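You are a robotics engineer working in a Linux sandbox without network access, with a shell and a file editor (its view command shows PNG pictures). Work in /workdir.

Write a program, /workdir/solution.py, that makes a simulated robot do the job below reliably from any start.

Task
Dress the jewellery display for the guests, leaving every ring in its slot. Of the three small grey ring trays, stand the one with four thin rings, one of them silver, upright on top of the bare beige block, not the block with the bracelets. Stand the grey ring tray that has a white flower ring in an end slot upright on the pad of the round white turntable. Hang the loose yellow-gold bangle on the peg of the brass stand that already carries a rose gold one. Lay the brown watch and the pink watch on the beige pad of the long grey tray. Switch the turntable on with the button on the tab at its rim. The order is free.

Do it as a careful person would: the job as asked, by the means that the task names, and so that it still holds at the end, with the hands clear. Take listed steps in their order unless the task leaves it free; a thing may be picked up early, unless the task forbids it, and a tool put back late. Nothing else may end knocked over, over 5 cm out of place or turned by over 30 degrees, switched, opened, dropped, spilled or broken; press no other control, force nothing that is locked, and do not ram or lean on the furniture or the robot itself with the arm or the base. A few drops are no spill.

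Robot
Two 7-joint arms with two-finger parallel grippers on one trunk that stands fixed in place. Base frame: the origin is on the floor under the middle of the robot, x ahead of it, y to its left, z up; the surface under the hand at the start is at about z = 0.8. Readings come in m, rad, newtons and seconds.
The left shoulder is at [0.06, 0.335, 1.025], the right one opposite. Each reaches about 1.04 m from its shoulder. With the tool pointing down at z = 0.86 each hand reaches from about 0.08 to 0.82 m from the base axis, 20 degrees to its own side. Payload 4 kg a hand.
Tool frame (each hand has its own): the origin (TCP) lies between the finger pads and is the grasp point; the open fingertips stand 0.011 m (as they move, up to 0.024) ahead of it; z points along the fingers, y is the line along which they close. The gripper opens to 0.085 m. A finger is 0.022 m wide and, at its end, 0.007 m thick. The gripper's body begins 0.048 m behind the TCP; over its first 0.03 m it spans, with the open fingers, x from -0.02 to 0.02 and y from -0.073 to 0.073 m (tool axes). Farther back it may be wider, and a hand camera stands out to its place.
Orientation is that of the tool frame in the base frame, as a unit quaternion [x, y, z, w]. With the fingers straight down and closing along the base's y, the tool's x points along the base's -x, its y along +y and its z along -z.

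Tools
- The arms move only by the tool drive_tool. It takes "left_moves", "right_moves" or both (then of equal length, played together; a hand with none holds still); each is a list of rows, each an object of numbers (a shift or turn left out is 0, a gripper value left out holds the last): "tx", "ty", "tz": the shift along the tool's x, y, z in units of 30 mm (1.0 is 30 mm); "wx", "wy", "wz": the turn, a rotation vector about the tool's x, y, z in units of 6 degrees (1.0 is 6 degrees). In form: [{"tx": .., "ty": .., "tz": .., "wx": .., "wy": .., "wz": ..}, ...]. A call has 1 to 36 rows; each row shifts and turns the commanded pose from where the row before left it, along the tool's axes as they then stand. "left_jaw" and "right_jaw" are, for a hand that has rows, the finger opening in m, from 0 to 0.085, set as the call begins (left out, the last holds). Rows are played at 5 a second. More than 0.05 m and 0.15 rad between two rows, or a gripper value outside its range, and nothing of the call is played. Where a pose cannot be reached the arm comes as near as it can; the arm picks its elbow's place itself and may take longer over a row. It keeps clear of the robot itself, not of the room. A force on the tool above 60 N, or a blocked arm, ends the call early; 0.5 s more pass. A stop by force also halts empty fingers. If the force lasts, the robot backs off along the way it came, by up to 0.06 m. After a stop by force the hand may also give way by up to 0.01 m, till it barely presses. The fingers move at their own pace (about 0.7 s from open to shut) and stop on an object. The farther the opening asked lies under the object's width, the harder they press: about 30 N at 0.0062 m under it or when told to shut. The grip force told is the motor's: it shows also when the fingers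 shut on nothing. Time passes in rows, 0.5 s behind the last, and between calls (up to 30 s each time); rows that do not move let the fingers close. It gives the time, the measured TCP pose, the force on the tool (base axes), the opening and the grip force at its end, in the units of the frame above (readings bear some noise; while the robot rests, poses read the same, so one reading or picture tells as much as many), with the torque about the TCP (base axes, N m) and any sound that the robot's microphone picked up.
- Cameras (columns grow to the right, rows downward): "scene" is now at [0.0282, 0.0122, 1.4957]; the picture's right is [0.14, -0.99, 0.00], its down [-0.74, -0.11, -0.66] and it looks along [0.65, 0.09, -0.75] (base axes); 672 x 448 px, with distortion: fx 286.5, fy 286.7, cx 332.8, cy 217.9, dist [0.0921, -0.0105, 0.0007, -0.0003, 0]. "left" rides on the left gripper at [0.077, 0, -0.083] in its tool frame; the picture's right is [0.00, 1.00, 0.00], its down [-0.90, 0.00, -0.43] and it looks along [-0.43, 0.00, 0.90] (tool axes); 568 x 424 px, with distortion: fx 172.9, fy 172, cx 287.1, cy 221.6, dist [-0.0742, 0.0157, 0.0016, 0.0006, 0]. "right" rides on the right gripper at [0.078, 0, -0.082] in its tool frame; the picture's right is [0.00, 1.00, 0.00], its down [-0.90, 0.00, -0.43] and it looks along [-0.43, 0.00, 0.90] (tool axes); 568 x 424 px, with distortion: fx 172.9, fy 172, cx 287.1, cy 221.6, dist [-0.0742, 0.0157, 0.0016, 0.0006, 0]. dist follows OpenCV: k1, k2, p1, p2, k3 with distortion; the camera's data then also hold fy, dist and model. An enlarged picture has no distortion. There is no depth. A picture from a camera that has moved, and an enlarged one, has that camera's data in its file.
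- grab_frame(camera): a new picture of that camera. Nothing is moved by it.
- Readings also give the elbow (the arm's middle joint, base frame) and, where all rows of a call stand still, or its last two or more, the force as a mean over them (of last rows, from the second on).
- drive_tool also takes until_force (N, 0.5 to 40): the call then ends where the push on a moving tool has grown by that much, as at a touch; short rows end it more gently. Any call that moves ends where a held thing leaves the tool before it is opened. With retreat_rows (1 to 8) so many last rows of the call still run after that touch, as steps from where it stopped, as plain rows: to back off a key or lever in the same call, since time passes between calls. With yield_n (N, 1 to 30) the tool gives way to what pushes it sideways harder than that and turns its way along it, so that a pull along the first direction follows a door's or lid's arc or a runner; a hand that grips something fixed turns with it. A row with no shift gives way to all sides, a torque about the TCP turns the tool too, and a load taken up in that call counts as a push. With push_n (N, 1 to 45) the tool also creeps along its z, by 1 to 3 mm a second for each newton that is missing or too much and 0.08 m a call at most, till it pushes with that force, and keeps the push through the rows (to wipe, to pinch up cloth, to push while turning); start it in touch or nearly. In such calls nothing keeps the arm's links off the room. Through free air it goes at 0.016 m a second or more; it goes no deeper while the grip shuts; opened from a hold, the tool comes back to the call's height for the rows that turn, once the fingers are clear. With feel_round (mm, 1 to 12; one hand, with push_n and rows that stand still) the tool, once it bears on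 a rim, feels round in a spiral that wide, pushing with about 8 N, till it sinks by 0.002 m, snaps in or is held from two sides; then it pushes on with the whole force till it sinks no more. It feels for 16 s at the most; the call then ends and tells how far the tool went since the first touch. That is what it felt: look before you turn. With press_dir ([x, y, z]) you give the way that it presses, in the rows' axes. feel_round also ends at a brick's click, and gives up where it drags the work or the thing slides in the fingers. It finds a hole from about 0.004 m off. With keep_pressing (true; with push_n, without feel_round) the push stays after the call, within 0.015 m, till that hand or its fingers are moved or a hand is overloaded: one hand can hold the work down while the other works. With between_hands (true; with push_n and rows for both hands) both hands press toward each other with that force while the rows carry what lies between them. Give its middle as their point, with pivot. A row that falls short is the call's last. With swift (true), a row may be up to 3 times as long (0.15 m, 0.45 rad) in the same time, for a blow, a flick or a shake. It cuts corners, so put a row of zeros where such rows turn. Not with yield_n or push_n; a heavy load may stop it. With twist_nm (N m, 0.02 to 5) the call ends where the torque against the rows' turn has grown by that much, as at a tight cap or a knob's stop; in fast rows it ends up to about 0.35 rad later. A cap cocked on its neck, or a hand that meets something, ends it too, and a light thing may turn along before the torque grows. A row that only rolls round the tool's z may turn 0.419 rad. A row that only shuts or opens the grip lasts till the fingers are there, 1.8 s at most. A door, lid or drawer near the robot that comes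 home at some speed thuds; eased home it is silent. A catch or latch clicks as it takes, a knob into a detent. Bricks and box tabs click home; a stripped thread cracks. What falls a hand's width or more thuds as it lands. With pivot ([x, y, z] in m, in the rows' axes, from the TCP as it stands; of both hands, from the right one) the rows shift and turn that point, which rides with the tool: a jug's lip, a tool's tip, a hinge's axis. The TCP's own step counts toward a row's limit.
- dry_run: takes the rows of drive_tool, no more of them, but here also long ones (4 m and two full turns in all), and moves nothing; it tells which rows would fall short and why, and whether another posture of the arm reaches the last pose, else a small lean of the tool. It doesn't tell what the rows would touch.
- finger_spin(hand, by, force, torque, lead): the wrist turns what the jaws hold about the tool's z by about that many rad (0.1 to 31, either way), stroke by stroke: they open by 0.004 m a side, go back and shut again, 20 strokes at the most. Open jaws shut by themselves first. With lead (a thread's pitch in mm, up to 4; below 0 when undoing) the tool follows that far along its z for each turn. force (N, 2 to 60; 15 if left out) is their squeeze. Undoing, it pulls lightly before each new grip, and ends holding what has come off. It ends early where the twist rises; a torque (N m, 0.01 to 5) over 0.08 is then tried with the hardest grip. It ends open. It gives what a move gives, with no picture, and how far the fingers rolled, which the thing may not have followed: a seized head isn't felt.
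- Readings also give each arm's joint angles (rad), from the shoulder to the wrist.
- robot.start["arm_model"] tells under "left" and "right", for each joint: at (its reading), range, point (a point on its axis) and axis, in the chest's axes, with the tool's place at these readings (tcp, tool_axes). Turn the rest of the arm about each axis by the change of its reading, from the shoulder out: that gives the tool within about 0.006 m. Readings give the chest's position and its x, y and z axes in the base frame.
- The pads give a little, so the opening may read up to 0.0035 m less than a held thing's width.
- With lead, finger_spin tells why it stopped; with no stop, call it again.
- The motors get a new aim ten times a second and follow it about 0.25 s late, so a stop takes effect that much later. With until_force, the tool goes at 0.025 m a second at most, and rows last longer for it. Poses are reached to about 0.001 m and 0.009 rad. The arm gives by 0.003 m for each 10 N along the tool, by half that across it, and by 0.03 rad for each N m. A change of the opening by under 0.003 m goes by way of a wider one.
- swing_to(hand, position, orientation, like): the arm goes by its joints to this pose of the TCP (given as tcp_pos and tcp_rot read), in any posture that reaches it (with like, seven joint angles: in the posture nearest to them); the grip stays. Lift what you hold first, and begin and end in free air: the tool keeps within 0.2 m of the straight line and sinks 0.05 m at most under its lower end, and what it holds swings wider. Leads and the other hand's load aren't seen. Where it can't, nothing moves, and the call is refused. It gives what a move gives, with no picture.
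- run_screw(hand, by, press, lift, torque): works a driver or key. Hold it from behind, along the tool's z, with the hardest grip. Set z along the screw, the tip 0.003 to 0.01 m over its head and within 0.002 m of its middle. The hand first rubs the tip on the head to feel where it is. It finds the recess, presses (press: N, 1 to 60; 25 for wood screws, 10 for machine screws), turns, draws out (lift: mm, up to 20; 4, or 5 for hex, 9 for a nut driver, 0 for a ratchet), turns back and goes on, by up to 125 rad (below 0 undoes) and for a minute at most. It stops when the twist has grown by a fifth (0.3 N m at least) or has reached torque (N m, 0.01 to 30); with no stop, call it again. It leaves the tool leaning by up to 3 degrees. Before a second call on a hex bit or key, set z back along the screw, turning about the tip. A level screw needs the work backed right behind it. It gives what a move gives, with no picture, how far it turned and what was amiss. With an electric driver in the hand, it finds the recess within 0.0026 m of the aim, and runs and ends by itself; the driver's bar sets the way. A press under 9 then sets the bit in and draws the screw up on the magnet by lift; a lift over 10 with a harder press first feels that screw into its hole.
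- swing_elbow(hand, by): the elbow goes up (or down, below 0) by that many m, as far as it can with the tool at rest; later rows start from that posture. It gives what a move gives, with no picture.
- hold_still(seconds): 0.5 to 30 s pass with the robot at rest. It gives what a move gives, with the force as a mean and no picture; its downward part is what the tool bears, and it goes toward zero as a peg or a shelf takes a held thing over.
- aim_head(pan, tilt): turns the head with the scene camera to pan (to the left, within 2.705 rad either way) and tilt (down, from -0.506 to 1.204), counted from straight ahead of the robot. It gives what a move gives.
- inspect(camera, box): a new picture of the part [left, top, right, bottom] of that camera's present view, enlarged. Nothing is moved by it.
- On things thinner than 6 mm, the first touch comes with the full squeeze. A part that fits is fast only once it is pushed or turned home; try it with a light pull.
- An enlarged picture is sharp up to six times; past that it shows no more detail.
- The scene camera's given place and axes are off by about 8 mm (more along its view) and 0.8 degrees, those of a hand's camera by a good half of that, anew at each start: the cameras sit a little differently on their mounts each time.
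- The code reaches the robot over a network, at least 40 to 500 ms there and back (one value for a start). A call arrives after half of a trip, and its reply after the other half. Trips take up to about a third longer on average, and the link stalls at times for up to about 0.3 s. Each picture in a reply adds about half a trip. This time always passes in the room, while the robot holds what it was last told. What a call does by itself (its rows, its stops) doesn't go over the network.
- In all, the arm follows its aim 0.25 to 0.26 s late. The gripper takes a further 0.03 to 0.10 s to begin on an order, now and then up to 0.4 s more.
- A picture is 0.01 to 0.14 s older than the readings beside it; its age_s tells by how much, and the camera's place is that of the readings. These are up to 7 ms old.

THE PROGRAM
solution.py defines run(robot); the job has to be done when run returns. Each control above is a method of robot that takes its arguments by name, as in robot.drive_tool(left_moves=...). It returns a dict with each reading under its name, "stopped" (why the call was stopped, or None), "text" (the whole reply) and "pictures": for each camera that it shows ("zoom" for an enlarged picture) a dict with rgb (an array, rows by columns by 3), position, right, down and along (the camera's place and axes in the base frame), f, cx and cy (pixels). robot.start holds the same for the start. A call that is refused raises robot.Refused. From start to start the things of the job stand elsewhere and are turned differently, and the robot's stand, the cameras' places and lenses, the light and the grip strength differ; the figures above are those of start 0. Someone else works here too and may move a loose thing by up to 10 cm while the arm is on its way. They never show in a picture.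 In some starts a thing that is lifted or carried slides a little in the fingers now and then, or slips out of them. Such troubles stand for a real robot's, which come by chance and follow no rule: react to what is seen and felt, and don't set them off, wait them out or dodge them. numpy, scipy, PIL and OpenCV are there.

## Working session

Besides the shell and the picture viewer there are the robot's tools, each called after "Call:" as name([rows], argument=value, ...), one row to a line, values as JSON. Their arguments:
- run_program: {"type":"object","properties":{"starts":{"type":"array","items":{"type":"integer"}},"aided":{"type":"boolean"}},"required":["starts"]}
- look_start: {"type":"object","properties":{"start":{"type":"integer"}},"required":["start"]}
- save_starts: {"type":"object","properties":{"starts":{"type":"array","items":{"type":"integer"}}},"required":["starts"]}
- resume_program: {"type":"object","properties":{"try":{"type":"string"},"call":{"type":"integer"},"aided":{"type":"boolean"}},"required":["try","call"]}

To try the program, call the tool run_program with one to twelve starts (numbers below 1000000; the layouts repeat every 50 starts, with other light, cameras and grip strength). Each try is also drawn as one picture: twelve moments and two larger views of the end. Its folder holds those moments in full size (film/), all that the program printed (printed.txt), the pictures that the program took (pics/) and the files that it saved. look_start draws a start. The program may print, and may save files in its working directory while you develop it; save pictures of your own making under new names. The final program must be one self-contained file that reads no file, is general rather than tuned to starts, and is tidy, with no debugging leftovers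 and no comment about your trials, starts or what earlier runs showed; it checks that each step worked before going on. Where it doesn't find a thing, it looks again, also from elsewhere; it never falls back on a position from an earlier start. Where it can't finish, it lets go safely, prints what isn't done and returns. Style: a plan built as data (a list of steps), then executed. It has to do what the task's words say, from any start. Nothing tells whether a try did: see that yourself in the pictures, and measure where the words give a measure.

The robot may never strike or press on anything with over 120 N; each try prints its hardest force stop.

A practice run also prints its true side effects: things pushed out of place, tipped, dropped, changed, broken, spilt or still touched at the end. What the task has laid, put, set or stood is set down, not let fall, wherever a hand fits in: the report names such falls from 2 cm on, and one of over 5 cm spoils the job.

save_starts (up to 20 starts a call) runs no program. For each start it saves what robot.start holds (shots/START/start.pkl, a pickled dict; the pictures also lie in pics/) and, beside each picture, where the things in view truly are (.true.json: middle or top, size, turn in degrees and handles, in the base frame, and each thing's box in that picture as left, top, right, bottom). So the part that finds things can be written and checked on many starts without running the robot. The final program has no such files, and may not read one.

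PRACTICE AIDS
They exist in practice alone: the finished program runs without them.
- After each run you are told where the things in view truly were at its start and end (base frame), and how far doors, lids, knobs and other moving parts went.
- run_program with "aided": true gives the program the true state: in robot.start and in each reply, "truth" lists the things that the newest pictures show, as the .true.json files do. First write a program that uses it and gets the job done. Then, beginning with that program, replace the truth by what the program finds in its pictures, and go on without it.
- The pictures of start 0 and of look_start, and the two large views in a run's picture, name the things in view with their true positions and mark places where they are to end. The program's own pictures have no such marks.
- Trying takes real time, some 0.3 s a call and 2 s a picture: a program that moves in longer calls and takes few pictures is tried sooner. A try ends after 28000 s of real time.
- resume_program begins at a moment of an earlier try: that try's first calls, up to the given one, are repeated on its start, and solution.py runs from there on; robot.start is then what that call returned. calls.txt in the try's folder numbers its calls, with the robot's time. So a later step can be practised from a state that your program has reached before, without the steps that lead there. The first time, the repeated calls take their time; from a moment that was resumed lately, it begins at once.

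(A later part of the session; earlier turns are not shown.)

```bash
cd /workdir; cat src/h_eyes.py
```

```text
# ------------------------------------------------------------------------ finding the things

Colour = namedtuple("Colour", "warmth tint spread")
GREY_TRAYS = ("thin ring tray", "flower ring tray", "third ring tray")
COLOURS = {
    "turntable": Colour(0, 0, 0.2),
    "pink watch": Colour(0.53, 0.97, 0.25),
    "brown watch": Colour(0.82, 0.06, 0.25),
    "bare block": Colour(0.3, -0.02, 0.1),
    "brass stand": Colour(0.82, -0.22, 0.25),
    "long tray": Colour(0.67, -0.07, 0.15),
    "gold bangle": Colour(0.97, -0.13, 0.17),
    "green ring tray": Colour(0.06, -0.18, 0.09),
    "pink ring tray": Colour(0.27, 0.22, 0.09),
    **dict.fromkeys(GREY_TRAYS, Colour(0.24, 0.0, 0.09)),
    "bracelet block": Colour(0.36, -0.08, 0.07),
    "plinth": Colour(0.1, 0.05, 0.12),
}
SWATCHES = {
    "turntable": np.concatenate([oval((0.0645, 0.0645), 0.034), oval((0.008, 0.011), 0, 24) + BUTTON]),
    "watch": np.array(list(itertools.product((-0.08, -0.06, -0.04, 0.04, 0.06, 0.08), (-0.003, 0.003), [0.004]))),
    "bare block": oval((0.033, 0.033), 0.052),
    "brass stand": oval((0.04, 0.04), 0.008),
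    "long tray": oval((0.08, 0.008), 0.031),
    "gold bangle": oval((0.031, 0.026), 0.003),
    "ring tray": np.array(list(itertools.product(np.linspace(-0.04, 0.04, 6), (-0.0175, 0.0175), [0.021]))),
    "bracelet block": oval((0.04, 0.04), 0.052),
    "plinth": oval((0.058, 0.04), 0.015),
}
WORKTOP = ((0.15, -0.66), (1.01, 0.62))
PORTABLE = ("watch", "gold bangle", "ring tray")


class Eyes:
    """Finds the things in the pictures and keeps their places."""

    def __init__(self, cameras, places):
        self.cameras, self.places = cameras, places
        self.white = np.zeros(3)

    def others(self, name):
        return [(place, SOLIDS[kind_of(other)]) for other, place in self.places.items() if other != name]

    def hues(self, name, view, pose):
        """The warmth and the tint of points on the thing."""
        _, red, blue = (view.sample(carried(pose, SWATCHES[kind_of(name)])) - self.white).T
        return red - blue, red + blue

    def miscolour(self, name, view, pose):
        """For points on the thing: how far their colour is from the thing's, in spreads."""
        (warmth, tint), own = self.hues(name, view, pose), COLOURS[name]
        return np.hypot((warmth - own.warmth) / 2.2, tint - own.tint) / own.spread

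    def rating(self, name, view, screens, score, pose):
        """How likely a match is this thing, by outline and colour. It cannot lie within another, and the bangle is hollow."""
        outline = MODELS[kind_of(name)].outline
        share = len(in_picture(view, pose, outline, screens)[0]) / len(outline)
        core = carried(pose, skin_of(name) * (0.9, 0.8, 0.6) + (0, 0, 0.003))
        if share < 0.25 or clearance(core, self.places, [name]) < -0.002:
            return 0.0
        doubt = 0.04 * np.median(self.miscolour(name, view, pose)) ** 2 + 3 * max(0.0, np.hypot(*pose[:2, 3]) - 0.98)
        if name == "gold bangle":
            within, around = (view.sample(carried(pose, oval(np.add(BANGLE_RADII, step), 0))) for step in (-0.0155, 0.0135))
            doubt += 1.5 * max(0.0, np.median(np.linalg.norm(within - around, axis=1)) - 0.18)
        return score / max(share, 0.45) ** 0.7 - doubt

    def refined(self, name, views, pose):
        """Fits all of a thing's edges. A round thing's yaw is sought all round, and stays as it was in doubt."""
        shape, known = MODELS[kind_of(name)], self.places.get(name)
        views = [(view, screens + self.others(name)) for view, screens in views]
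        starts = [(0.0, pose @ turned("z", turn)) for turn in shape.turns]
        if len(starts) > 1 and known is not None and apart(pose, known) < 0.01:
            starts.append((0.03, pose @ turned("z", heading(known) - heading(pose))))

        def merit(bonus, start):
            found = fit(views, shape.edges, start, sliding(0.004, 8), 1)
            off = np.minimum(self.miscolour(name, views[0][0], found.pose), 2).mean()
            return found._replace(score=bonus + found.score * found.count / len(shape.edges) / len(views) - 0.15 * off)

        best = max(itertools.starmap(merit, starts), key=lambda found: found.score)
        return fit(views[:1], shape.edges, pose @ turned("z", heading(best.pose) - heading(pose)), sliding(0.004, 5))

    def take_stock(self, views):
        """Finds every thing anew in the first view, and checks it in all. The grey trays are not yet told apart."""
        self.places.clear()
        for kind, names in itertools.groupby(COLOURS, kind_of):
            names, matches = list(names), search(*views[0], MODELS[kind], *WORKTOP, TABLE)
            ratings = np.array([[self.rating(name, *views[0], *match) for match in matches] for name in names]).clip(0)
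            for column in np.nonzero(ratings.max(0) > 0.2)[0]:
                ratings[:, column] += fit(views, MODELS[kind].edges, matches[column][1], sliding(0.005, 4), 2).score
            gains = (ratings + [[0.2 * (name in GREY_TRAYS)] for name in names]) * (ratings > 0.5)
            for row, column in zip(*optimize.linear_sum_assignment(-gains)):
                if gains[row, column]:
                    self.places[names[row]] = self.refined(names[row], views, matches[column][1]).pose
            if kind == "turntable" and kind in self.places:
                self.white = np.median(views[0][0].sample(carried(self.places[kind], SWATCHES[kind][:48])), 0)

    def calibrate(self, views):
        """Corrects the cameras' mounts until their views, each with its screens, agree on where the things are."""
        mounts, names = self.cameras.mounts, [name for name in self.places if name != "gold bangle"]
        spread = np.array([[0.008, 0.008, 0.014] + [0.013] * 3 if camera == "scene" else
                           [0.004, 0.004, 0.007] + [0.008] * 3 for camera in mounts])
        first = np.array([self.places[name] for name in names])
        middles = np.array([[[0, 0, MODELS[kind_of(name)].outline[:, 2].mean()]] for name in names])
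        unknowns = np.zeros(spread.size + 2 * len(names))

        def unpacked(values):
            poses = first.copy()
            poses[:, :2, 3] += 0.01 * values[spread.size:].reshape(-1, 2)
            return dict(zip(mounts, map(twisted, values[:spread.size].reshape(-1, 6) * spread))), poses

        def errors(values, sightings):
            trial, poses = unpacked(values)
            points = carried(poses, middles)[:, 0]
            misses = np.concatenate([(view.pixels(points[seen], view.told @ trial[camera]) - pixels) * weights
                                     for camera, view, seen, pixels, weights in sightings])
            squares = (misses ** 2).sum(1, keepdims=True) / 2 + 1e-9
            return np.concatenate([(misses * np.sqrt(np.log1p(squares) / squares)).ravel(),
                                   values[:spread.size], 0.01 * values[spread.size:]])

        for span in (0.035, 0.008, 0.004):
            sightings = []
            for camera, view, screens in views:
                edges = [MODELS[kind_of(name)].edges for name in names]
                fits = [fit([(view, screens)], shape, self.places[name], sliding(span, 3)) for name, shape in zip(names, edges)]
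                seen = [i for i, found in enumerate(fits) if found.score > 0.1 and found.count > 0.5 * len(edges[i])]
                points = carried(np.array([found.pose for found in fits]), middles)[seen, 0]
                grain = np.linalg.norm(points - view.pose[:3, 3], axis=1, keepdims=True) / view.focal[0]
                sightings.append((camera, view, seen, view.pixels(points), grain / (0.0004 + 0.25 * grain)))
            unknowns = optimize.least_squares(errors, unknowns, args=(sightings,), max_nfev=60).x
            trial, poses = unpacked(unknowns)
            self.places.update(zip(names, poses))
            for camera, mount in mounts.items():
                mount[:] = trial[camera]

    def clutter(self, view):
        """Points over what else may stand on the table: all but the known things and the areas seen to be wide and plain."""
        grid = level_grid((min(place[0, 3] for place in self.places.values()), -0.95), (1.1, 0.95), TABLE, 0.003)
        pixels = view.pixels(grid)
        tones = picked(cv2.GaussianBlur(view.tones, (0, 0), 1.5), pixels)
        seen = view.covers(pixels) & picked(view.rgb, pixels).any(-1)
        right, down, grain = slopes_of(tones, seen)
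        unknown = unhidden(view.pose[:3, 3], grid.reshape(-1, 3), self.others(None), 0.012).reshape(seen.shape)
        plain = np.sqrt((right ** 2 + down ** 2).sum(-1)) < 1.5 * grain
        areas, _ = ndimage.label(ndimage.binary_opening(plain & seen, disc(1)))
        free = (areas > 0) & (np.bincount(areas.ravel())[areas] > 2000)
        taken = ndimage.binary_opening(~free & unknown, disc(5))
        return grid[::3, ::3][taken[::3, ::3]] + (0, 0, 0.06)

    def rings(self, name, view, screens):
        """What a view shows of a tray's rings: the white flower in an end slot, and thin rings with a silver one."""
        pose = fit([(view, screens)], MODELS["ring tray"].edges, self.places[name], sliding(0.006, 3)).pose
        grid = level_grid((-0.045, -0.018), (0.045, 0.018), 0.028, 0.0005)
        tray = np.median(view.sample(carried(pose, SWATCHES["ring tray"])), 0)
        light, red, blue = np.moveaxis(view.sample(carried(pose, grid)) - tray, -1, 0)
        along, slots = np.abs(grid[..., 0]), np.abs(grid[..., 1]) < 0.014
        white = ndimage.percentile_filter(light - red + blue, 20, footprint=disc(5))
        silver = np.minimum(blue - red - 0.03, light + 0.1).clip(0)
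        gold = (np.hypot(red, blue) - 0.08).clip(0)
        return np.array([4 * white[slots & (along > 0.023) & (along < 0.041)].max(),
                         150 * silver[slots & (along < 0.0213)].mean() - 15 * gold[slots].mean()])

    def name_trays(self, rings):
        """Gives the grey trays their right names, from what was seen of the rings of each."""
        flower = max(rings, key=lambda name: rings[name][0])
        thin, *third = sorted((name for name in rings if name != flower), key=lambda name: -rings[name][1])
        places = [self.places.pop(name) for name in (thin, flower, *third)]
        self.places.update(zip(GREY_TRAYS, places))

    def resting(self, name, pose, eye):
        """The pose in which a thing that is seen at this one would rest on whatever lies under it."""
        skin, level = skin_of(name), turned("z", heading(pose))
        feet = 0.95 * skin[skin[:, 2] < 1e-4]
        for _ in range(3):
            points, ground = carried(shifted(*pose[:3, 3]) @ level, feet), np.full(len(feet), TABLE)
            for place, solids in self.others(name):
                local = carried(inverse(place), points)
                for solid in solids:
                    if solid.top < 0.06:
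                        local[:, 2] = solid.top
                        ground = np.where(solid.distance(local) < 1e-6, np.maximum(ground, place[2, 3] + solid.top), ground)
            plane = np.column_stack([np.ones(len(feet)), feet[:, :2]])
            z, pitch, roll = optimize.linprog([1, 0, 0], -plane, -ground, bounds=[(None, None), (-1, 1), (-1, 1)]).x
            pose = (along_sight(shifted(*pose[:3, 3]) @ level, eye, z)
                    @ turned("y", -math.degrees(math.atan(pitch))) @ turned("x", math.degrees(math.atan(roll))))
        return pose

    def on_peg(self, view, screens):
        """Fits of the gold bangle as it would hang on the peg, unless the view has it in line with the rose gold one."""
        peg = self.places["brass stand"] @ shifted(z=PEG_HEIGHT)
        if abs(unit((inverse(peg) @ view.pose)[:3, 3])[0]) > 0.87 or not view.covers(view.pixels(peg[None, :3, 3])).all():
            return
        band = loop((0.031, 0.026), BANGLE_HEIGHT / 2, (0.0014, 0.0014, 0.0027))
        freedoms = np.diag([0.004, 0.004, 0.005, 0.3, 0.3, 0.4])
        for x, swing, roll in itertools.product(np.arange(0.002, PEG_TIP, 0.008), (0, 25, -25), (0, 60, 120)):
            pose = peg @ shifted(x, 0, -0.024) @ turned("z", swing) @ turned("y", 90) @ turned("z", roll) @ shifted(z=-0.003)
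            for chosen in ([0, 1, 2], [2, 3, 4], [0, 1, 5]):
                found = fit([(view, screens)], band, pose, freedoms[chosen], 2)
                pose = found.pose
            is_yellow = np.median(self.hues("gold bangle", view, pose)[1]) < -0.07
            if found.score > 0.16 and found.count > 40 and is_yellow and -0.005 < (inverse(peg) @ pose)[0, 3] < PEG_TIP:
                yield found

    def is_double(self, name, pose, eye):
        """Whether the eye has this pose in line with another thing of the same kind, and so sees only that one."""
        middle = shifted(z=MODELS[kind_of(name)].outline[:, 2].mean())
        offsets = (inverse(place @ middle) @ along_sight(pose @ middle, eye, (place @ middle)[2, 3])
                   for other, place in self.places.items() if other != name and kind_of(other) == kind_of(name))
        return any(abs(offset[0, 3]) < 0.03 and abs(offset[1, 3]) < 0.012 and abs(offset[0, 0]) > 0.96 for offset in offsets)

    def candidates(self, name, view, screens, low, high):
        """Fits of the thing between two corners: on the table and, if it can be carried, on other things."""
        portable, eye = kind_of(name) in PORTABLE, view.pose[:3, 3]
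        for floor in (0, 0.017, 0.034, 0.052) if portable else (0,):
            for score, pose in search(view, screens, MODELS[kind_of(name)], low, high, TABLE + floor, 6):
                rating = self.rating(name, view, screens, score, pose)
                if rating > 0.33 and not self.is_double(name, pose, eye):
                    rest = self.resting(name, pose, eye) if portable else pose
                    if abs(rest[2, 3] - pose[2, 3]) < 0.016:
                        found = self.refined(name, [(view, screens)], rest)
                        if rating + found.score > 0.6 and (found.score > 0.15 or name == "gold bangle"):
                            yield found
        if name == "gold bangle" and "brass stand" in self.places:
            yield from self.on_peg(view, screens)

    def seek(self, name, view, screens, reach=0.13):
        """Looks for a thing where it was and within this reach, and notes its place. False if it is not seen."""
        shape, known = MODELS[kind_of(name)], self.places.get(name)
        low, high = WORKTOP
        fits = []
        if known is not None:
            middle = np.clip(known[:2, 3], low, high)
            low, high = np.maximum(low, middle - reach), np.minimum(high, middle + reach)
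            found = fit([(view, screens + self.others(name))], shape.edges, known, sliding(0.005, 4))
            if known[2, 2] > 0.8 and found.score > 0.15:
                fits.append((0.04, found))
        fits += [(0.0, found) for found in self.candidates(name, view, screens, low, high)]
        fits = [(bonus, found) for bonus, found in fits if found.count > 0.12 * len(shape.edges)]

        def evidence(bonus, found):
            doubt = 0.02 * min(np.median(self.miscolour(name, view, found.pose)), 3.5) ** 2
            return bonus - doubt + (found.score - 0.1) * found.count / len(shape.edges)

        if fits:
            pose = max(fits, key=lambda entry: evidence(*entry))[1].pose
            if known is not None and len(shape.turns) == 1:
                pose = pose @ turned("z", shape.period * round((heading(known) - heading(pose)) / shape.period))
            self.places[name] = pose
        return bool(fits)

    def spin(self, before, after):
        """How much more the turntable's pad has changed between two views than the table round it."""
        def change(radii):
            points = carried(self.places["turntable"], np.concatenate([oval((r, r), TOP["turntable"], 120) for r in radii]))
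            difference = (after.sample(points) - before.sample(points))[after.covers(after.pixels(points)), 0]
            return np.abs(difference - np.median(difference)).mean()

        return change(np.linspace(0.02, 0.055, 8)) / (change(np.linspace(0.085, 0.12, 8)) + 1e-4)
```

```bash
cd /workdir; cat src/k_job.py
```

```text
# ----------------------------------------------------------------------------------- the job

def hand_screens(tool, gap, load=None):
    screens = [(tool, gripper_solids(gap))]
    if load and load.thing != "gold bangle":
        screens.append((tool @ inverse(load.grip.tool), SOLIDS[kind_of(load.thing)]))
    return screens


class Job:
    """Carries out the steps of the plan, looking before and after each."""

    SWEEP = ((0.47, 0.26, 40, 0), (0.45, 0.3, 120, 25), (0.47, 0.36, 200, 25), (0.4, 0.38, 270, 0))

    def __init__(self, robot):
        self.robot = robot
        self.readings = dict(robot.start)
        self.arms = [Arm(robot, self.readings, hand) for hand in SIDE]
        self.cameras = Cameras(robot, self.arms)
        self.places = {}
        self.planner = Planner(self.places)
        self.eyes = Eyes(self.cameras, self.places)
        self.dropped = set()

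    # ---- moving about

    def route(self, arm, goal):
        path = self.planner.route(arm, arm.tool, goal, arm.gap, arm.load)
        return path if path is not None and arm.rehearse(path) else None

    def travel(self, arm, goals):
        """Goes to the first of the goals that has a clear route, with the other hand out of the way."""
        for other in self.arms:
            if other is not arm:
                self.park(other)
        for goal in goals[:6]:
            if apart(arm.tool, goal) < 0.001 and np.allclose(arm.tool, goal, atol=0.01):
                return
            path = self.route(arm, goal)
            if path is not None:
                arrived = arm.follow(path) and apart(arm.tool, goal) < 0.01
                self.check_hold(arm)
                if not arrived:
                    raise Trouble(f"the {arm.hand} arm was stopped on its way")
                return
        raise Trouble(f"the {arm.hand} arm has no clear route")

    def park(self, arm):
        """Takes the hand to its side, out of the head camera's view of the table."""
        path = self.route(arm, arm.rest) if apart(arm.tool, arm.rest) > 0.02 else None
        if path is not None:
            arm.follow(path)
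        arm.unwind()
        arm.set_gap(OPEN)

    def clear_hands(self, step=None):
        for arm in self.arms:
            if arm.load:
                self.put_back(arm)
            self.park(arm)

    # ---- looking

    def hand_view(self, arm):
        return self.cameras.take(arm.hand), hand_screens(arm.tool, arm.gap, arm.load)

    def share_seen(self, arm, tool, name):
        """How much of a thing the hand's camera would see from this pose."""
        points = carried(self.places[name], skin_of(name))
        screens = hand_screens(tool, arm.gap if arm.load else OPEN, arm.load)
        return self.cameras.in_sight(arm.hand, tool, points, screens).mean()

    def vantages(self, arm, near, name):
        """Tool poses about this one, first those that are close to it and show most of the thing."""
        level = turned("z", math.degrees(tilt_and_yaw(near)[1]))[:3, :3]
        offsets = itertools.product((0, 0.04, 0.08, -0.04), (0, 0.05, -0.05), (0.0,) if arm.load else (0.0, 0.025, 0.05, 0.09))
        tools = [shifted(*level @ offset) @ near for offset in offsets]
        tools = [tool for tool in tools if arm.reaches(tool) and self.planner.hand_fits(tool, arm.gap if arm.load else OPEN)]
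        aim, weight = (near, 8) if arm.load else (shifted(z=0.03) @ near, 2)
        return sorted(tools, key=lambda tool: weight * apart(tool, aim) - self.share_seen(arm, tool, name))

    def go_look(self, arm, tools):
        self.travel(arm, tools)
        if not arm.load:
            arm.set_gap(OPEN)

    def overlooks(self, name, distance):
        """The arm that is best placed to look down on a thing, and tool poses for it, the easiest first."""
        middle = carried(self.places[name], skin_of(name)).mean(0)
        tools = np.array([shifted(*middle) @ turned("z", yaw) @ DOWN @ turned("y", lean) @ shifted(z=-distance)
                          for yaw, lean in itertools.product(range(0, 360, 45), (30, 15, 0, -15, -30))])
        costs = np.array([np.where(arm.reaches(tools), arm.awkwardness(tools), np.inf) for arm in self.arms])
        costs += self.planner.whims(len(tools))
        a = costs.min(1).argmin()
        return self.arms[a], [tools[t] for t, in cheapest_first(costs[a]) if self.planner.hand_fits(tools[t], OPEN)]

    def sweep(self):
        """Views of the table from both hands, high above it."""
        for arm in self.arms:
            for x, y, yaw, lean in self.SWEEP:
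                arm.follow(line(arm.tool, shifted(x, y * arm.side, 1.07) @ turned("z", yaw * arm.side) @ DOWN @ turned("y", lean)))
                yield arm.hand, *self.hand_view(arm)
            self.park(arm)

    def views_for(self, name):
        """Views in which to seek a thing, each with its screens and reach: near its last place, then everywhere."""
        self.clear_hands()
        if name in self.places:
            corners = np.array(list(itertools.product((-0.17, 0.17), (-0.17, 0.17), [0])))
            yield self.cameras.zoom("scene", self.places[name][:3, 3] + corners), [], 0.13
            for turn, distance in enumerate((0.12, 0.16)):
                arm, tools = self.overlooks(name, distance)
                with contextlib.suppress(Trouble):
                    self.go_look(arm, tools[3 * turn:])
                    yield *self.hand_view(arm), 0.2
            self.clear_hands()
        yield self.cameras.panorama(), [], np.inf
        for _, view, screens in self.sweep():
            yield view, screens, np.inf

    def look_for(self, name):
        if not any(self.eyes.seek(name, *view) for view in self.views_for(name)):
            raise Trouble(f"the {name} is nowhere to be seen")

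    def stays(self, arm, name):
        """Whether the hand's camera shows the thing about where it was last seen; if elsewhere, that is noted.

        The bangle's band is so thin that it takes an enlarged picture to tell its place well.
        """
        before = self.places[name]
        view, screens = self.hand_view(arm)
        seen = self.eyes.seek(name, view, screens)
        if name == "gold bangle":
            view = self.cameras.zoom(arm.hand, carried(self.places[name], 2 * skin_of(name)))
            seen = self.eyes.seek(name, view, screens, 0.03) or seen
        return seen and displacement(name, before, self.places[name]) < 0.012

    def look_closely(self, arm, name, near):
        """Looks at a thing from about this tool pose, until it is seen twice running at one place."""
        for turn in range(4):
            self.go_look(arm, self.vantages(arm, near, name)[turn:])
            if self.stays(arm, name):
                return
        raise Trouble(f"the {name} is not where it was last seen")

    # ---- carrying

    def check_hold(self, arm):
        if arm.load and arm.gap < arm.load.grip.width - 0.005:
            thing = arm.load.thing
            height = (arm.tool @ inverse(arm.load.grip.tool))[2, 3]
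            self.let_go(arm)
            if height - self.places[thing][2, 3] > 0.04:
                self.dropped.add(thing)
            raise Trouble(f"the {thing} has slipped out of the fingers")

    def let_go(self, arm):
        if arm.load:
            thing, pose = arm.load.thing, arm.tool @ inverse(arm.load.grip.tool)
            at_peg = thing == "gold bangle" and pose[2, 3] > TABLE + 0.11
            self.places[thing] = pose if at_peg else self.eyes.resting(thing, pose, pose[:3, 3] + (0, 0, 10))
            self.dropped.discard(thing)
            arm.load = None
        arm.set_gap(arm.gap + 0.008)
        arm.move(backed_off(arm.tool), 0.006)

    @contextlib.contextmanager
    def fingertips_at(self, arm, tool):
        """Brings the shut fingers to just over this pose, and takes them away again afterwards."""
        arm.set_gap(0.0)
        self.travel(arm, [backed_off(tool)])
        free = arm.feel_to(shifted(z=0.004) @ tool)
        yield free
        arm.move(shifted(z=0.012) @ arm.tool, 0.004)
        arm.move(backed_off(arm.tool), 0.008)

    def drag(self, thing):
        """Slides a thing to a better spot: the bangle from within, anything else under a light press."""
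        arm, touch = self.planner.choose_touch(thing, self.arms)
        self.look_closely(arm, thing, backed_off(self.places[thing] @ touch.tool))
        tool = self.places[thing] @ touch.tool
        shift = self.planner.choose_drag(thing, arm, tool)
        with self.fingertips_at(arm, tool) as free:
            if free and thing == "gold bangle":
                arm.settle(tool)
                arm.feel_to(shift @ arm.tool)
            elif free and not arm.feel_to(shifted(z=-0.005) @ tool, 0.0007, 1.5):
                arm.move(shift @ arm.tool, 0.003, push_n=3.0)
            self.places[thing] = shifted(*(arm.tool - tool)[:2, 3]) @ self.places[thing]
        self.look_for(thing)

    def reach_for(self, step):
        """Brings open fingers round the step's thing. Gives the arm and its grip, or None if it now lies elsewhere."""
        thing = step.thing
        try:
            arm, grip, _ = self.planner.choose(step, self.arms)
        except Trouble:
            self.drag(thing)
            return None
        chosen_at = self.places[thing]
        self.look_closely(arm, thing, backed_off(chosen_at @ grip.tool))
        if displacement(thing, chosen_at, self.places[thing]) > 0.015:
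            return None
        arm.unfold()
        arm.set_gap(grip.opening)
        self.travel(arm, [backed_off(self.places[thing] @ grip.tool)])
        if not (self.stays(arm, thing) and self.planner.grip_fits(thing, grip, 0.0015)):
            return None
        aimed_at = self.places[thing]
        tool = aimed_at @ grip.tool
        if not (arm.move(backed_off(tool)) and arm.feel_to(shifted(z=0.004) @ tool) and arm.settle(tool)):
            arm.move(backed_off(tool), 0.006)
            raise Trouble(f"the fingers touched something at the {thing}")
        if self.eyes.seek(thing, *self.hand_view(arm)) and apart(aimed_at, self.places[thing]) > 0.009:
            arm.move(backed_off(tool), 0.006)
            return None
        self.places[thing] = aimed_at
        return arm, grip

    def pick_up(self, step):
        ready = next(filter(None, (self.reach_for(step) for _ in range(4))), None)
        if not ready:
            raise Trouble(f"the {step.thing} does not keep its place")
        arm, grip = ready
        arm.squeeze(grip.width, grounded=kind_of(step.thing) != "ring tray" and self.places[step.thing][2, 3] < TABLE + 0.003)
        if not -0.004 < arm.gap - grip.width < 0.006:
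            self.let_go(arm)
            raise Trouble(f"the fingers did not close on the {step.thing}")
        arm.load = Load(step.thing, grip, self.places.pop(step.thing))
        arm.move(shifted(z=0.012) @ arm.tool, 0.004)
        self.check_hold(arm)
        return arm

    def put_down(self, step, arm):
        """Feels along a way to the target. A touch in its last stretch is the arrival; an earlier one is not."""
        for _ in range(3):
            _, grip, way = self.planner.choose(step, [arm])
            self.look_closely(arm, step.target, way.poses[0] @ grip.tool)
            *tools, last = self.planner.choose(step, [arm])[2].poses @ grip.tool
            self.travel(arm, tools[:1])
            passed = list(itertools.takewhile(arm.feel_to, tools))
            self.check_hold(arm)
            if len(passed) == len(tools):
                arm.settle(last)
                self.check_hold(arm)
                self.let_go(arm)
                return
            for tool in reversed(passed):
                arm.feel_to(tool)
            self.check_hold(arm)
        raise Trouble(f"the {step.thing} touches something before it gets to the {step.target}")

    def put_back(self, arm):
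        """Sets the load down where it was picked up, or else right where it is."""
        with contextlib.suppress(Trouble):
            self.travel(arm, [shifted(z=0.015) @ arm.load.origin @ arm.load.grip.tool])
        if arm.load:
            lowest = carried(arm.tool, skin_with(arm.gap, arm.load))[:, 2].min()
            arm.feel_to(shifted(z=TABLE + 0.0005 - lowest) @ arm.tool, 0.002)
            self.let_go(arm)

    # ---- the steps

    def survey(self, step):
        views = list(self.sweep())
        self.readings.update(self.robot.aim_head(pan=0.0, tilt=0.92))
        self.cameras.take("scene")
        panorama = self.cameras.panorama()
        self.eyes.take_stock([(panorama, [])])
        if len(self.places) < 6:
            raise Trouble("too few of the things are to be seen")
        self.eyes.calibrate([*views, ("scene", panorama, [])])
        self.eyes.take_stock([(panorama, []), *(view[1:] for view in views)])
        self.planner.clutter = self.eyes.clutter(panorama)

    def tell_apart(self, step):
        for name in GREY_TRAYS:
            self.look_for(name)
        self.clear_hands()
        rings = {}
        for name in GREY_TRAYS:
            view = self.cameras.zoom("scene", carried(self.places[name], skin_of(name)))
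            rings[name] = [self.eyes.rings(name, view, [])]
        for name in GREY_TRAYS:
            arm, tools = self.overlooks(name, 0.08)
            with contextlib.suppress(Trouble):
                self.go_look(arm, tools)
                if self.stays(arm, name):
                    view = self.cameras.zoom(arm.hand, carried(self.places[name], 1.3 * skin_of(name)))
                    rings[name].append(self.eyes.rings(name, view, hand_screens(arm.tool, arm.gap)))
        self.eyes.name_trays({name: np.mean(looks, 0) for name, looks in rings.items()})

    def transfer(self, step):
        self.look_for(step.target)
        self.look_for(step.thing)
        if is_placed(step, self.places) and (step.action == "hang" or step.thing not in self.dropped):
            return
        self.put_down(step, self.pick_up(step))
        self.look_for(step.thing)
        if not is_placed(step, self.places):
            raise Trouble(f"the {step.thing} is not seen on the {step.target}")

    def is_spinning(self, arm):
        before = self.cameras.take(arm.hand)
        self.readings.update(self.robot.hold_still(seconds=2.0))
        return self.eyes.spin(before, self.cameras.take(arm.hand)) > 4.5

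    def switch_on(self, step):
        self.look_for(step.thing)
        arm, touch = self.planner.choose_touch(step.thing, self.arms)
        self.look_closely(arm, step.thing, backed_off(self.places[step.thing] @ touch.tool))
        if self.is_spinning(arm):
            return
        vantage, tool = arm.tool, self.places[step.thing] @ touch.tool
        with self.fingertips_at(arm, tool) as free:
            if free:
                arm.feel_to(shifted(z=-0.009) @ tool, 0.0007, 5.0 + self.planner.attempt)
        self.go_look(arm, [vantage])
        if not self.is_spinning(arm):
            raise Trouble(f"the {step.thing} does not turn")

    def complete(self, step):
        """Tries a step until it has worked, each time with both hands clear. False if it never did."""
        action = {"survey": self.survey, "tell apart": self.tell_apart, "switch on": self.switch_on,
                  "clear": self.clear_hands, **dict.fromkeys(WAYS, self.transfer)}[step.action]
        for attempt in range(ATTEMPTS):
            self.planner.attempt = attempt
            try:
                self.clear_hands()
                action(step)
                return True
            except (Trouble, self.robot.Refused) as trouble:
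                print(f"Trouble with '{step.action} the {step.thing}': {trouble}.")
        return False


def run(robot):
    job = Job(robot)
    done = dict.fromkeys(PLAN, False)
    for step in PLAN:
        if step.action == "clear" or step in PREPARATIONS or all(map(done.get, PREPARATIONS)):
            done[step] = job.complete(step)
    for step, finished in done.items():
        if not finished:
            print(f"Not done: {step.action} the {step.thing}.")
```

```bash
cd /workdir; cat src/a_head.py src/b_geom.py src/c_things.py src/f_view.py
```

```text
"""Dresses the jewellery display: two ring trays, a bangle, two watches and the turntable's switch.

Poses are 4 x 4 matrices in the base frame. A thing's own frame lies in the middle of its
footprint, with z up and x along its long side (toward the tab or the peg's tip, if it has one).
"""
import contextlib
import functools
import itertools
import math
from collections import namedtuple

import cv2
import numpy as np
from scipy import fft, ndimage, optimize, sparse, spatial
from scipy.sparse.csgraph import dijkstra
from scipy.spatial.transform import Rotation

Step = namedtuple("Step", "action thing target", defaults=[None])

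PREPARATIONS = [
    Step("survey", "table"),
    Step("tell apart", "grey ring trays"),
]
PLACINGS = [
    Step("lay", "brown watch", "long tray"),
    Step("lay", "pink watch", "long tray"),
    Step("hang", "gold bangle", "brass stand"),
    Step("stand", "thin ring tray", "bare block"),
    Step("stand", "flower ring tray", "turntable"),
]
# A placing that is seen to be done is skipped, so their second round only mends what is amiss.
PLAN = [*PREPARATIONS, *PLACINGS, *PLACINGS, Step("switch on", "turntable"), Step("clear", "hands")]

ATTEMPTS = 7
TABLE = 0.8005
SIDE = {"left": 1, "right": -1}
OPEN = 0.085


class Trouble(Exception):
    """Something did not go as it should."""


# ---------------------------------------------------------------------------------- geometry

def shifted(x=0.0, y=0.0, z=0.0):
    pose = np.eye(4)
    pose[:3, 3] = x, y, z
    return pose


def turned(axis, degrees):
    pose = np.eye(4)
    i, j = {"x": (1, 2), "y": (2, 0), "z": (0, 1)}[axis]
    pose[i, i] = pose[j, j] = math.cos(math.radians(degrees))
    pose[j, i] = math.sin(math.radians(degrees))
    pose[i, j] = -pose[j, i]
    return pose


def posed(position, rotation):
    """A pose, or one for each of several positions and rotations."""
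    pose = np.tile(np.eye(4), (*np.shape(position)[:-1], 1, 1))
    pose[..., :3, :3], pose[..., :3, 3] = rotation.as_matrix(), position
    return pose


def inverse(pose):
    return np.linalg.inv(pose)


def carried(poses, points):
    """Where points of a frame lie when it has this pose (or each of these poses)."""
    return points @ np.swapaxes(poses[..., :3, :3], -1, -2) + poses[..., None, :3, 3]


def unit(vectors):
    return vectors / (np.linalg.norm(vectors, axis=-1, keepdims=True) + 1e-12)


def apart(a, b):
    return float(np.linalg.norm(a[:3, 3] - b[:3, 3]))


def heading(pose):
    return math.degrees(math.atan2(pose[1, 0], pose[0, 0]))


def wrapped(degrees, period=360):
    return (degrees + period / 2) % period - period / 2


def disc(radius):
    return np.hypot(*np.mgrid[-radius:radius + 1, -radius:radius + 1]) < radius + 0.5


DOWN = turned("y", 180)


def tilt_and_yaw(tool):
    """A tool's orientation as a yaw about the vertical, followed by a tilt (a rotation vector)."""
    tilt = unit(np.cross([0, 0, -1], tool[:3, 2])) * math.acos(np.clip(-tool[2, 2], -1, 1))
    return tilt, math.radians(heading(posed((0, 0, 0), Rotation.from_rotvec(-tilt)) @ tool @ DOWN))


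def line(start, goal, step=0.04, turn=0.13):
    """Tool poses on the straight way from start (left out) to goal."""
    (tilt0, yaw0), (tilt1, yaw1) = tilt_and_yaw(start), tilt_and_yaw(goal)
    spin = wrapped(yaw1 - yaw0, 2 * math.pi)
    count = math.ceil(max(apart(start, goal) / step, (abs(spin) + np.linalg.norm(tilt1 - tilt0)) / turn, 1))
    share = np.arange(1, count + 1)[:, None] / count
    return posed(start[:3, 3] + share * (goal[:3, 3] - start[:3, 3]),
                 Rotation.from_rotvec(tilt0 + share * (tilt1 - tilt0))
                 * Rotation.from_rotvec((yaw0 + share * spin) * [0, 0, 1])) @ DOWN


def through(poses, step=0.015, turn=0.13):
    return np.concatenate([poses[:1], *(line(a, b, step, turn) for a, b in zip(poses, poses[1:]))])


def paced(path, step, turn):
    """The fewest of a fine path's poses (its first left out) that lie at most this far apart."""
    pieces = inverse(path[:-1]) @ path[1:]
    efforts = np.maximum(np.linalg.norm(pieces[:, :3, 3], axis=1) / step,
                         Rotation.from_matrix(pieces[:, :3, :3]).magnitude() / turn)
    kept, total = [], 0.0
    for pose, effort in zip(path, efforts):
        if total + effort > 1:
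            kept.append(pose)
            total = 0.0
        total += effort
    return np.array([*kept, path[-1]])


class Solid(namedtuple("Solid", "length width top bottom x y rounding", defaults=(0, 0, 0, 0))):
    """An upright box with rounded corners, in the frame of the thing that it is part of."""

    def distance(self, points):
        side = np.abs(points[..., :2] - (self.x, self.y)) - (self.length / 2, self.width / 2) + self.rounding
        side = np.linalg.norm(np.maximum(side, 0), axis=-1) + np.minimum(side.max(-1), 0) - self.rounding
        rise = np.maximum(points[..., 2] - self.top, self.bottom - points[..., 2])
        return np.hypot(np.maximum(side, 0), np.maximum(rise, 0)) + np.minimum(np.maximum(side, rise), 0)

    def hides(self, eye, points, margin):
        """Which of the points it hides from the eye, when it is grown by the margin."""
        middle = np.array([self.x, self.y, (self.top + self.bottom) / 2])
        half = np.array([self.length, self.width, self.top - self.bottom]) / 2 + margin
        rays = points - eye + 1e-12
        a, b = (middle - half - eye) / rays, (middle + half - eye) / rays
        enter, leave = np.minimum(a, b).max(1), np.maximum(a, b).min(1)
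        return (enter < leave) & (enter > 0) & (enter < 1)

    def skin(self, spacing):
        """Points on the surface."""
        spans = ((self.x - self.length / 2, self.length), (self.y - self.width / 2, self.width),
                 (self.bottom, self.top - self.bottom))
        axes = [np.linspace(low, low + size, math.ceil(size / spacing) + 1) for low, size in spans]
        points = np.stack(np.meshgrid(*axes), -1).reshape(-1, 3)
        if self.rounding:
            core = np.array([self.length, self.width]) / 2 - self.rounding
            nearest = np.clip(points[:, :2], (self.x, self.y) - core, (self.x, self.y) + core)
            outward = points[:, :2] - nearest
            points[:, :2] = nearest + unit(outward) * np.minimum(np.linalg.norm(outward, axis=1), self.rounding)[:, None]
        return points[self.distance(points) > -1e-4]


def cylinder(diameter, top, bottom=0.0, x=0.0):
    return Solid(diameter, diameter, top, bottom, x, 0.0, diameter / 2)


def fingertip(gap):
    """How far the fingertips stand ahead of the TCP; they swing forward as they close."""
    return math.sqrt(0.0567 ** 2 - (gap / 2 - 0.0055) ** 2) - 0.0322


def gripper_solids(gap):
    """The fingers and the palm, in the tool frame."""
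    tip = fingertip(gap)
    layers = [(0.022, 0.008, 0.0, 0.018), (0.024, 0.015, 0.018, 0.030),
              (0.027, 0.022, 0.030, 0.042), (0.039, 0.032, 0.042, 0.060)]
    return [Solid(width, thick, tip - near, tip - far, 0, side * (gap + thick) / 2)
            for width, thick, near, far in layers for side in (1, -1)] + [Solid(0.04, 0.122 + 0.28 * gap, -0.048, -0.095)]


@functools.lru_cache(64)
def hand_skin(gap):
    """Points on the gripper, its body, its camera and the wrist, in the tool frame."""
    return np.concatenate([solid.skin(0.01) for solid in gripper_solids(gap)]
                          + [Solid(0.076, 0.09, -0.078, -0.14, 0, 0, 0.03).skin(0.015),
                             Solid(0.06, 0.095, -0.075, -0.145, 0.065).skin(0.015),
                             cylinder(0.1, -0.14, -0.36).skin(0.03)])


# ------------------------------------------------------------------------ the things' shapes

PEG_HEIGHT, PEG_TIP, PEG_RADIUS, POST, ROSE_BANGLE = 0.148, 0.06, 0.004, -0.03, -0.012
BANGLE_RADII, BANGLE_HEIGHT, BANGLE_BAND = (0.0325, 0.0275), 0.006, 0.003
BUTTON = (0.0806, 0.0, 0.017)
TOP = {"bare block": 0.052, "turntable": 0.034, "long tray": 0.031}

SOLIDS = {
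    "ring tray": [Solid(0.098, 0.045, 0.021), Solid(0.078, 0.022, 0.032, 0.021)],
    "watch": [cylinder(0.04, 0.0105), Solid(0.235, 0.02, 0.006)],
    "gold bangle": [Solid(0.065, 0.055, BANGLE_HEIGHT, rounding=0.027)],
    "bare block": [Solid(0.075, 0.075, TOP["bare block"])],
    "bracelet block": [Solid(0.1, 0.097, 0.055)],
    "plinth": [Solid(0.13, 0.092, 0.021)],
    "long tray": [Solid(0.28, 0.122, TOP["long tray"]),
                  Solid(0.018, 0.122, 0.034, x=0.131), Solid(0.018, 0.122, 0.034, x=-0.131)],
    "turntable": [cylinder(0.136, TOP["turntable"]), Solid(0.03, 0.03, BUTTON[2], x=0.077)],
    "brass stand": [cylinder(0.1, 0.008), cylinder(0.01, 0.155, x=POST),
                    Solid(PEG_TIP - POST, 2 * PEG_RADIUS, PEG_HEIGHT + PEG_RADIUS, PEG_HEIGHT - PEG_RADIUS,
                          (PEG_TIP + POST) / 2),
                    Solid(0.006, 0.036, 0.155, 0.089, ROSE_BANGLE), Solid(0.006, 0.063, 0.144, 0.1, ROSE_BANGLE)],
}


def kind_of(name):
    return next(kind for kind in SOLIDS if kind in name)


def oval(radii, z, count=48):
    angles = np.arange(count) * 2 * math.pi / count
    return np.stack([radii[0] * np.cos(angles), radii[1] * np.sin(angles), np.full(count, z)], 1)


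@functools.lru_cache(None)
def skin_of(name):
    if name == "gold bangle":
        inside = np.subtract(BANGLE_RADII, BANGLE_BAND)
        return np.concatenate([oval(radii, z) for radii in (BANGLE_RADII, inside) for z in (0, BANGLE_HEIGHT)])
    return np.concatenate([solid.skin(0.012) for solid in SOLIDS[kind_of(name)]])


def displacement(name, before, after):
    """How far the part of a thing that moves most lies apart in two poses."""
    return np.linalg.norm(carried(before, skin_of(name)) - carried(after, skin_of(name)), axis=1).max()


def is_placed(step, places):
    """Whether the step's thing is where the step is to leave it."""
    pose = inverse(places[step.target]) @ places[step.thing]
    x, y, z = pose[:3, 3]
    if step.action == "hang":
        return POST < x < PEG_TIP and abs(y) < 0.015 and abs(z - PEG_HEIGHT + 0.024) < 0.015
    if step.action == "lay":
        within = (np.abs(carried(pose, skin_of(step.thing))[:, :2]) < (0.13, 0.064)).all()
    else:
        within = math.hypot(x, y) < 0.014
    return within and abs(z - TOP[step.target]) < 0.005


def clearance(points, places, without=()):
    """The least distance from these points to the things, whose poses are given by name."""
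    points = points.reshape(-1, 3)
    points = points[points[:, 2] < TABLE + 0.21]
    least = 0.05
    for name, place in places.items():
        near = points[np.abs(points[:, :2] - place[:2, 3]).max(1) < 0.2]
        if name not in without and len(near):
            near = carried(inverse(place), near)
            least = min(least, *(solid.distance(near).min() for solid in SOLIDS[kind_of(name)]))
    return least


# ---------------------------------------------------------------------------------- pictures

def picked(image, pixels):
    """An image's values at pixels given as a list or a grid."""
    grid = np.atleast_3d(pixels.T).T if pixels.ndim < 3 else pixels
    values = cv2.remap(image, grid.astype(np.float32), None, cv2.INTER_LINEAR, borderMode=cv2.BORDER_REPLICATE)
    return values.reshape(*pixels.shape[:-1], -1)


def slopes_of(image, seen):
    """The slopes along the columns and the rows, and the slope below which there is only grain."""
    right, down = (cv2.Scharr(image, -1, *order, scale=1 / 32) for order in ((1, 0), (0, 1)))
    steepness = np.sqrt((right[::3, ::3] ** 2 + down[::3, ::3] ** 2).sum(-1))
    return right, down, 0.004 + 1.5 * float(np.median(steepness[seen[::3, ::3]]))


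class View:
    """A picture and its camera; the mount corrects the camera's pose as it was told."""

    def __init__(self, picture, mount):
        self.rgb = picture["rgb"]
        self.size = np.array(self.rgb.shape[1::-1])
        self.focal = np.array([picture["f"], picture.get("fy", picture["f"])])
        self.centre = np.array([picture["cx"], picture["cy"]])
        self.distortion = picture.get("dist", np.zeros(5))
        axes = np.array([picture["right"], picture["down"], picture["along"]]).T
        self.told = posed(picture["position"], Rotation.from_matrix(axes))
        self.mount = mount

    @property
    def pose(self):
        return self.told @ self.mount

    def pixels(self, points, pose=None):
        """Where points appear; far outside the picture if they lie behind or beside the camera."""
        local = carried(inverse(self.pose if pose is None else pose), points)
        depth = np.maximum(local[..., 2], 1e-3)
        x, y = np.clip(local[..., 0] / depth, -3, 3), np.clip(local[..., 1] / depth, -3, 3)
        k1, k2, p1, p2, k3 = self.distortion
        square = np.minimum(x * x + y * y, 5.0)
        radial = 1 + square * (k1 + square * (k2 + square * k3))
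        bent = np.stack([x * radial + 2 * p1 * x * y + p2 * (square + 2 * x * x),
                         y * radial + 2 * p2 * x * y + p1 * (square + 2 * y * y)], -1)
        return np.where(local[..., 2:] > 1e-3, bent * self.focal + self.centre, -1e4)

    def covers(self, pixels, border=2):
        return ((pixels >= border) & (pixels <= self.size - 1 - border)).all(-1)

    def tones(self):
        """Brightness, red against green and blue against green, as logarithms: light only shifts them."""
        mix = np.array([[0.3, 0.5, 0.2], [2, -2, 0], [0, -2, 2]], np.float32)
        return cv2.GaussianBlur(np.log(self.rgb + np.float32(16)) @ mix.T, (0, 0), 0.8)

    def slopes(self):
        return slopes_of(self.tones, self.rgb.any(-1))

    def sample(self, points):
        return picked(self.tones, self.pixels(points))


def stitched(pictures):
    """One picture from enlarged pictures that a camera took from one pose."""
    focal = float(np.median([picture["f"] for picture in pictures]))
    corners = np.concatenate([(np.array([(0, 0), picture["rgb"].shape[1::-1]]) - (picture["cx"], picture["cy"]))
                              * focal / picture["f"] for picture in pictures])
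    centre, size = -corners.min(0), np.ptp(corners, axis=0).astype(int).tolist()
    total, weight = 0, 1e-6
    for picture in pictures:
        scale = focal / picture["f"]
        warp = np.column_stack([scale * np.eye(2), centre - scale * np.array([picture["cx"], picture["cy"]])])
        inside = ndimage.distance_transform_cdt(np.pad(np.ones(picture["rgb"].shape[:2]), 1))[1:-1, 1:-1] - 1
        share = cv2.warpAffine(np.minimum(inside, 20).astype(np.float32), warp, size)[..., None]
        total = total + share * cv2.warpAffine(picture["rgb"], warp, size, flags=cv2.INTER_CUBIC, borderMode=cv2.BORDER_REPLICATE)
        weight = weight + share
    return dict(pictures[0], rgb=np.rint(total / weight).astype(np.uint8), f=focal, cx=centre[0], cy=centre[1])


def unhidden(eye, points, screens, margin=0.0015):
    """Which points no screen hides from the eye; a screen is a pose and the solids in its frame."""
    free = np.ones(len(points), bool)
    for pose, solids in screens:
        local_eye, local = carried(inverse(pose), eye[None])[0], carried(inverse(pose), points)
        for solid in solids:
            free &= ~solid.hides(local_eye, local, margin)
    return free


def along_sight(pose, eye, height):
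    """The pose, moved along the eye's line of sight to this height."""
    return shifted(*(eye - pose[:3, 3]) * (height - pose[2, 3]) / (eye[2] - pose[2, 3])) @ pose


class Cameras:
    """Takes pictures, and knows what a hand's camera would see from a pose."""

    def __init__(self, robot, arms):
        self.robot, self.arms = robot, {arm.hand: arm for arm in arms}
        self.mounts = {name: np.eye(4) for name in robot.start["pictures"]}
        self.wide = {name: View(picture, np.eye(4)) for name, picture in robot.start["pictures"].items()}
        self.on_tool = {arm.hand: inverse(arm.tool) @ self.wide[arm.hand].told for arm in arms}

    def pose(self, camera, tool=None):
        if camera == "scene":
            return self.wide[camera].told @ self.mounts[camera]
        return (self.arms[camera].tool if tool is None else tool) @ self.on_tool[camera] @ self.mounts[camera]

    def take(self, camera):
        self.wide[camera] = View(self.robot.grab_frame(camera=camera)["pictures"][camera], self.mounts[camera])
        return self.wide[camera]

    def enlarged(self, camera, points):
        """An enlarged picture that holds the points, as far as the camera's view does."""
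        wide = self.wide[camera]
        pixels = np.clip(wide.pixels(points, self.pose(camera)), 0, wide.size)
        half = wide.size / 2 * np.clip((np.ptp(pixels, axis=0) / wide.size).max(), 1 / 6, 0.9)
        middle = np.clip((pixels.min(0) + pixels.max(0)) / 2, half, wide.size - half)
        box = [int(edge) for edge in (*(middle - half), *(middle + half))]
        return self.robot.inspect(camera=camera, box=box)["pictures"]["zoom"]

    def zoom(self, camera, points):
        return View(self.enlarged(camera, points), self.mounts[camera])

    def panorama(self):
        """The head camera's view of the whole table, enlarged piece by piece."""
        tiles = itertools.product(((0.17, 0.6), (0.58, 1.15)), ((0.64, 0.17), (0.23, -0.23), (-0.17, -0.64)))
        pictures = [self.enlarged("scene", np.array(list(itertools.product(x, y, [TABLE])))) for x, y in tiles]
        return View(stitched(pictures), self.mounts["scene"])

    def in_sight(self, camera, tool, points, screens):
        pose = self.pose(camera, tool)
        wide = self.wide[camera]
        return wide.covers(wide.pixels(points, pose), 30) & unhidden(pose[:3, 3], points, screens)
```

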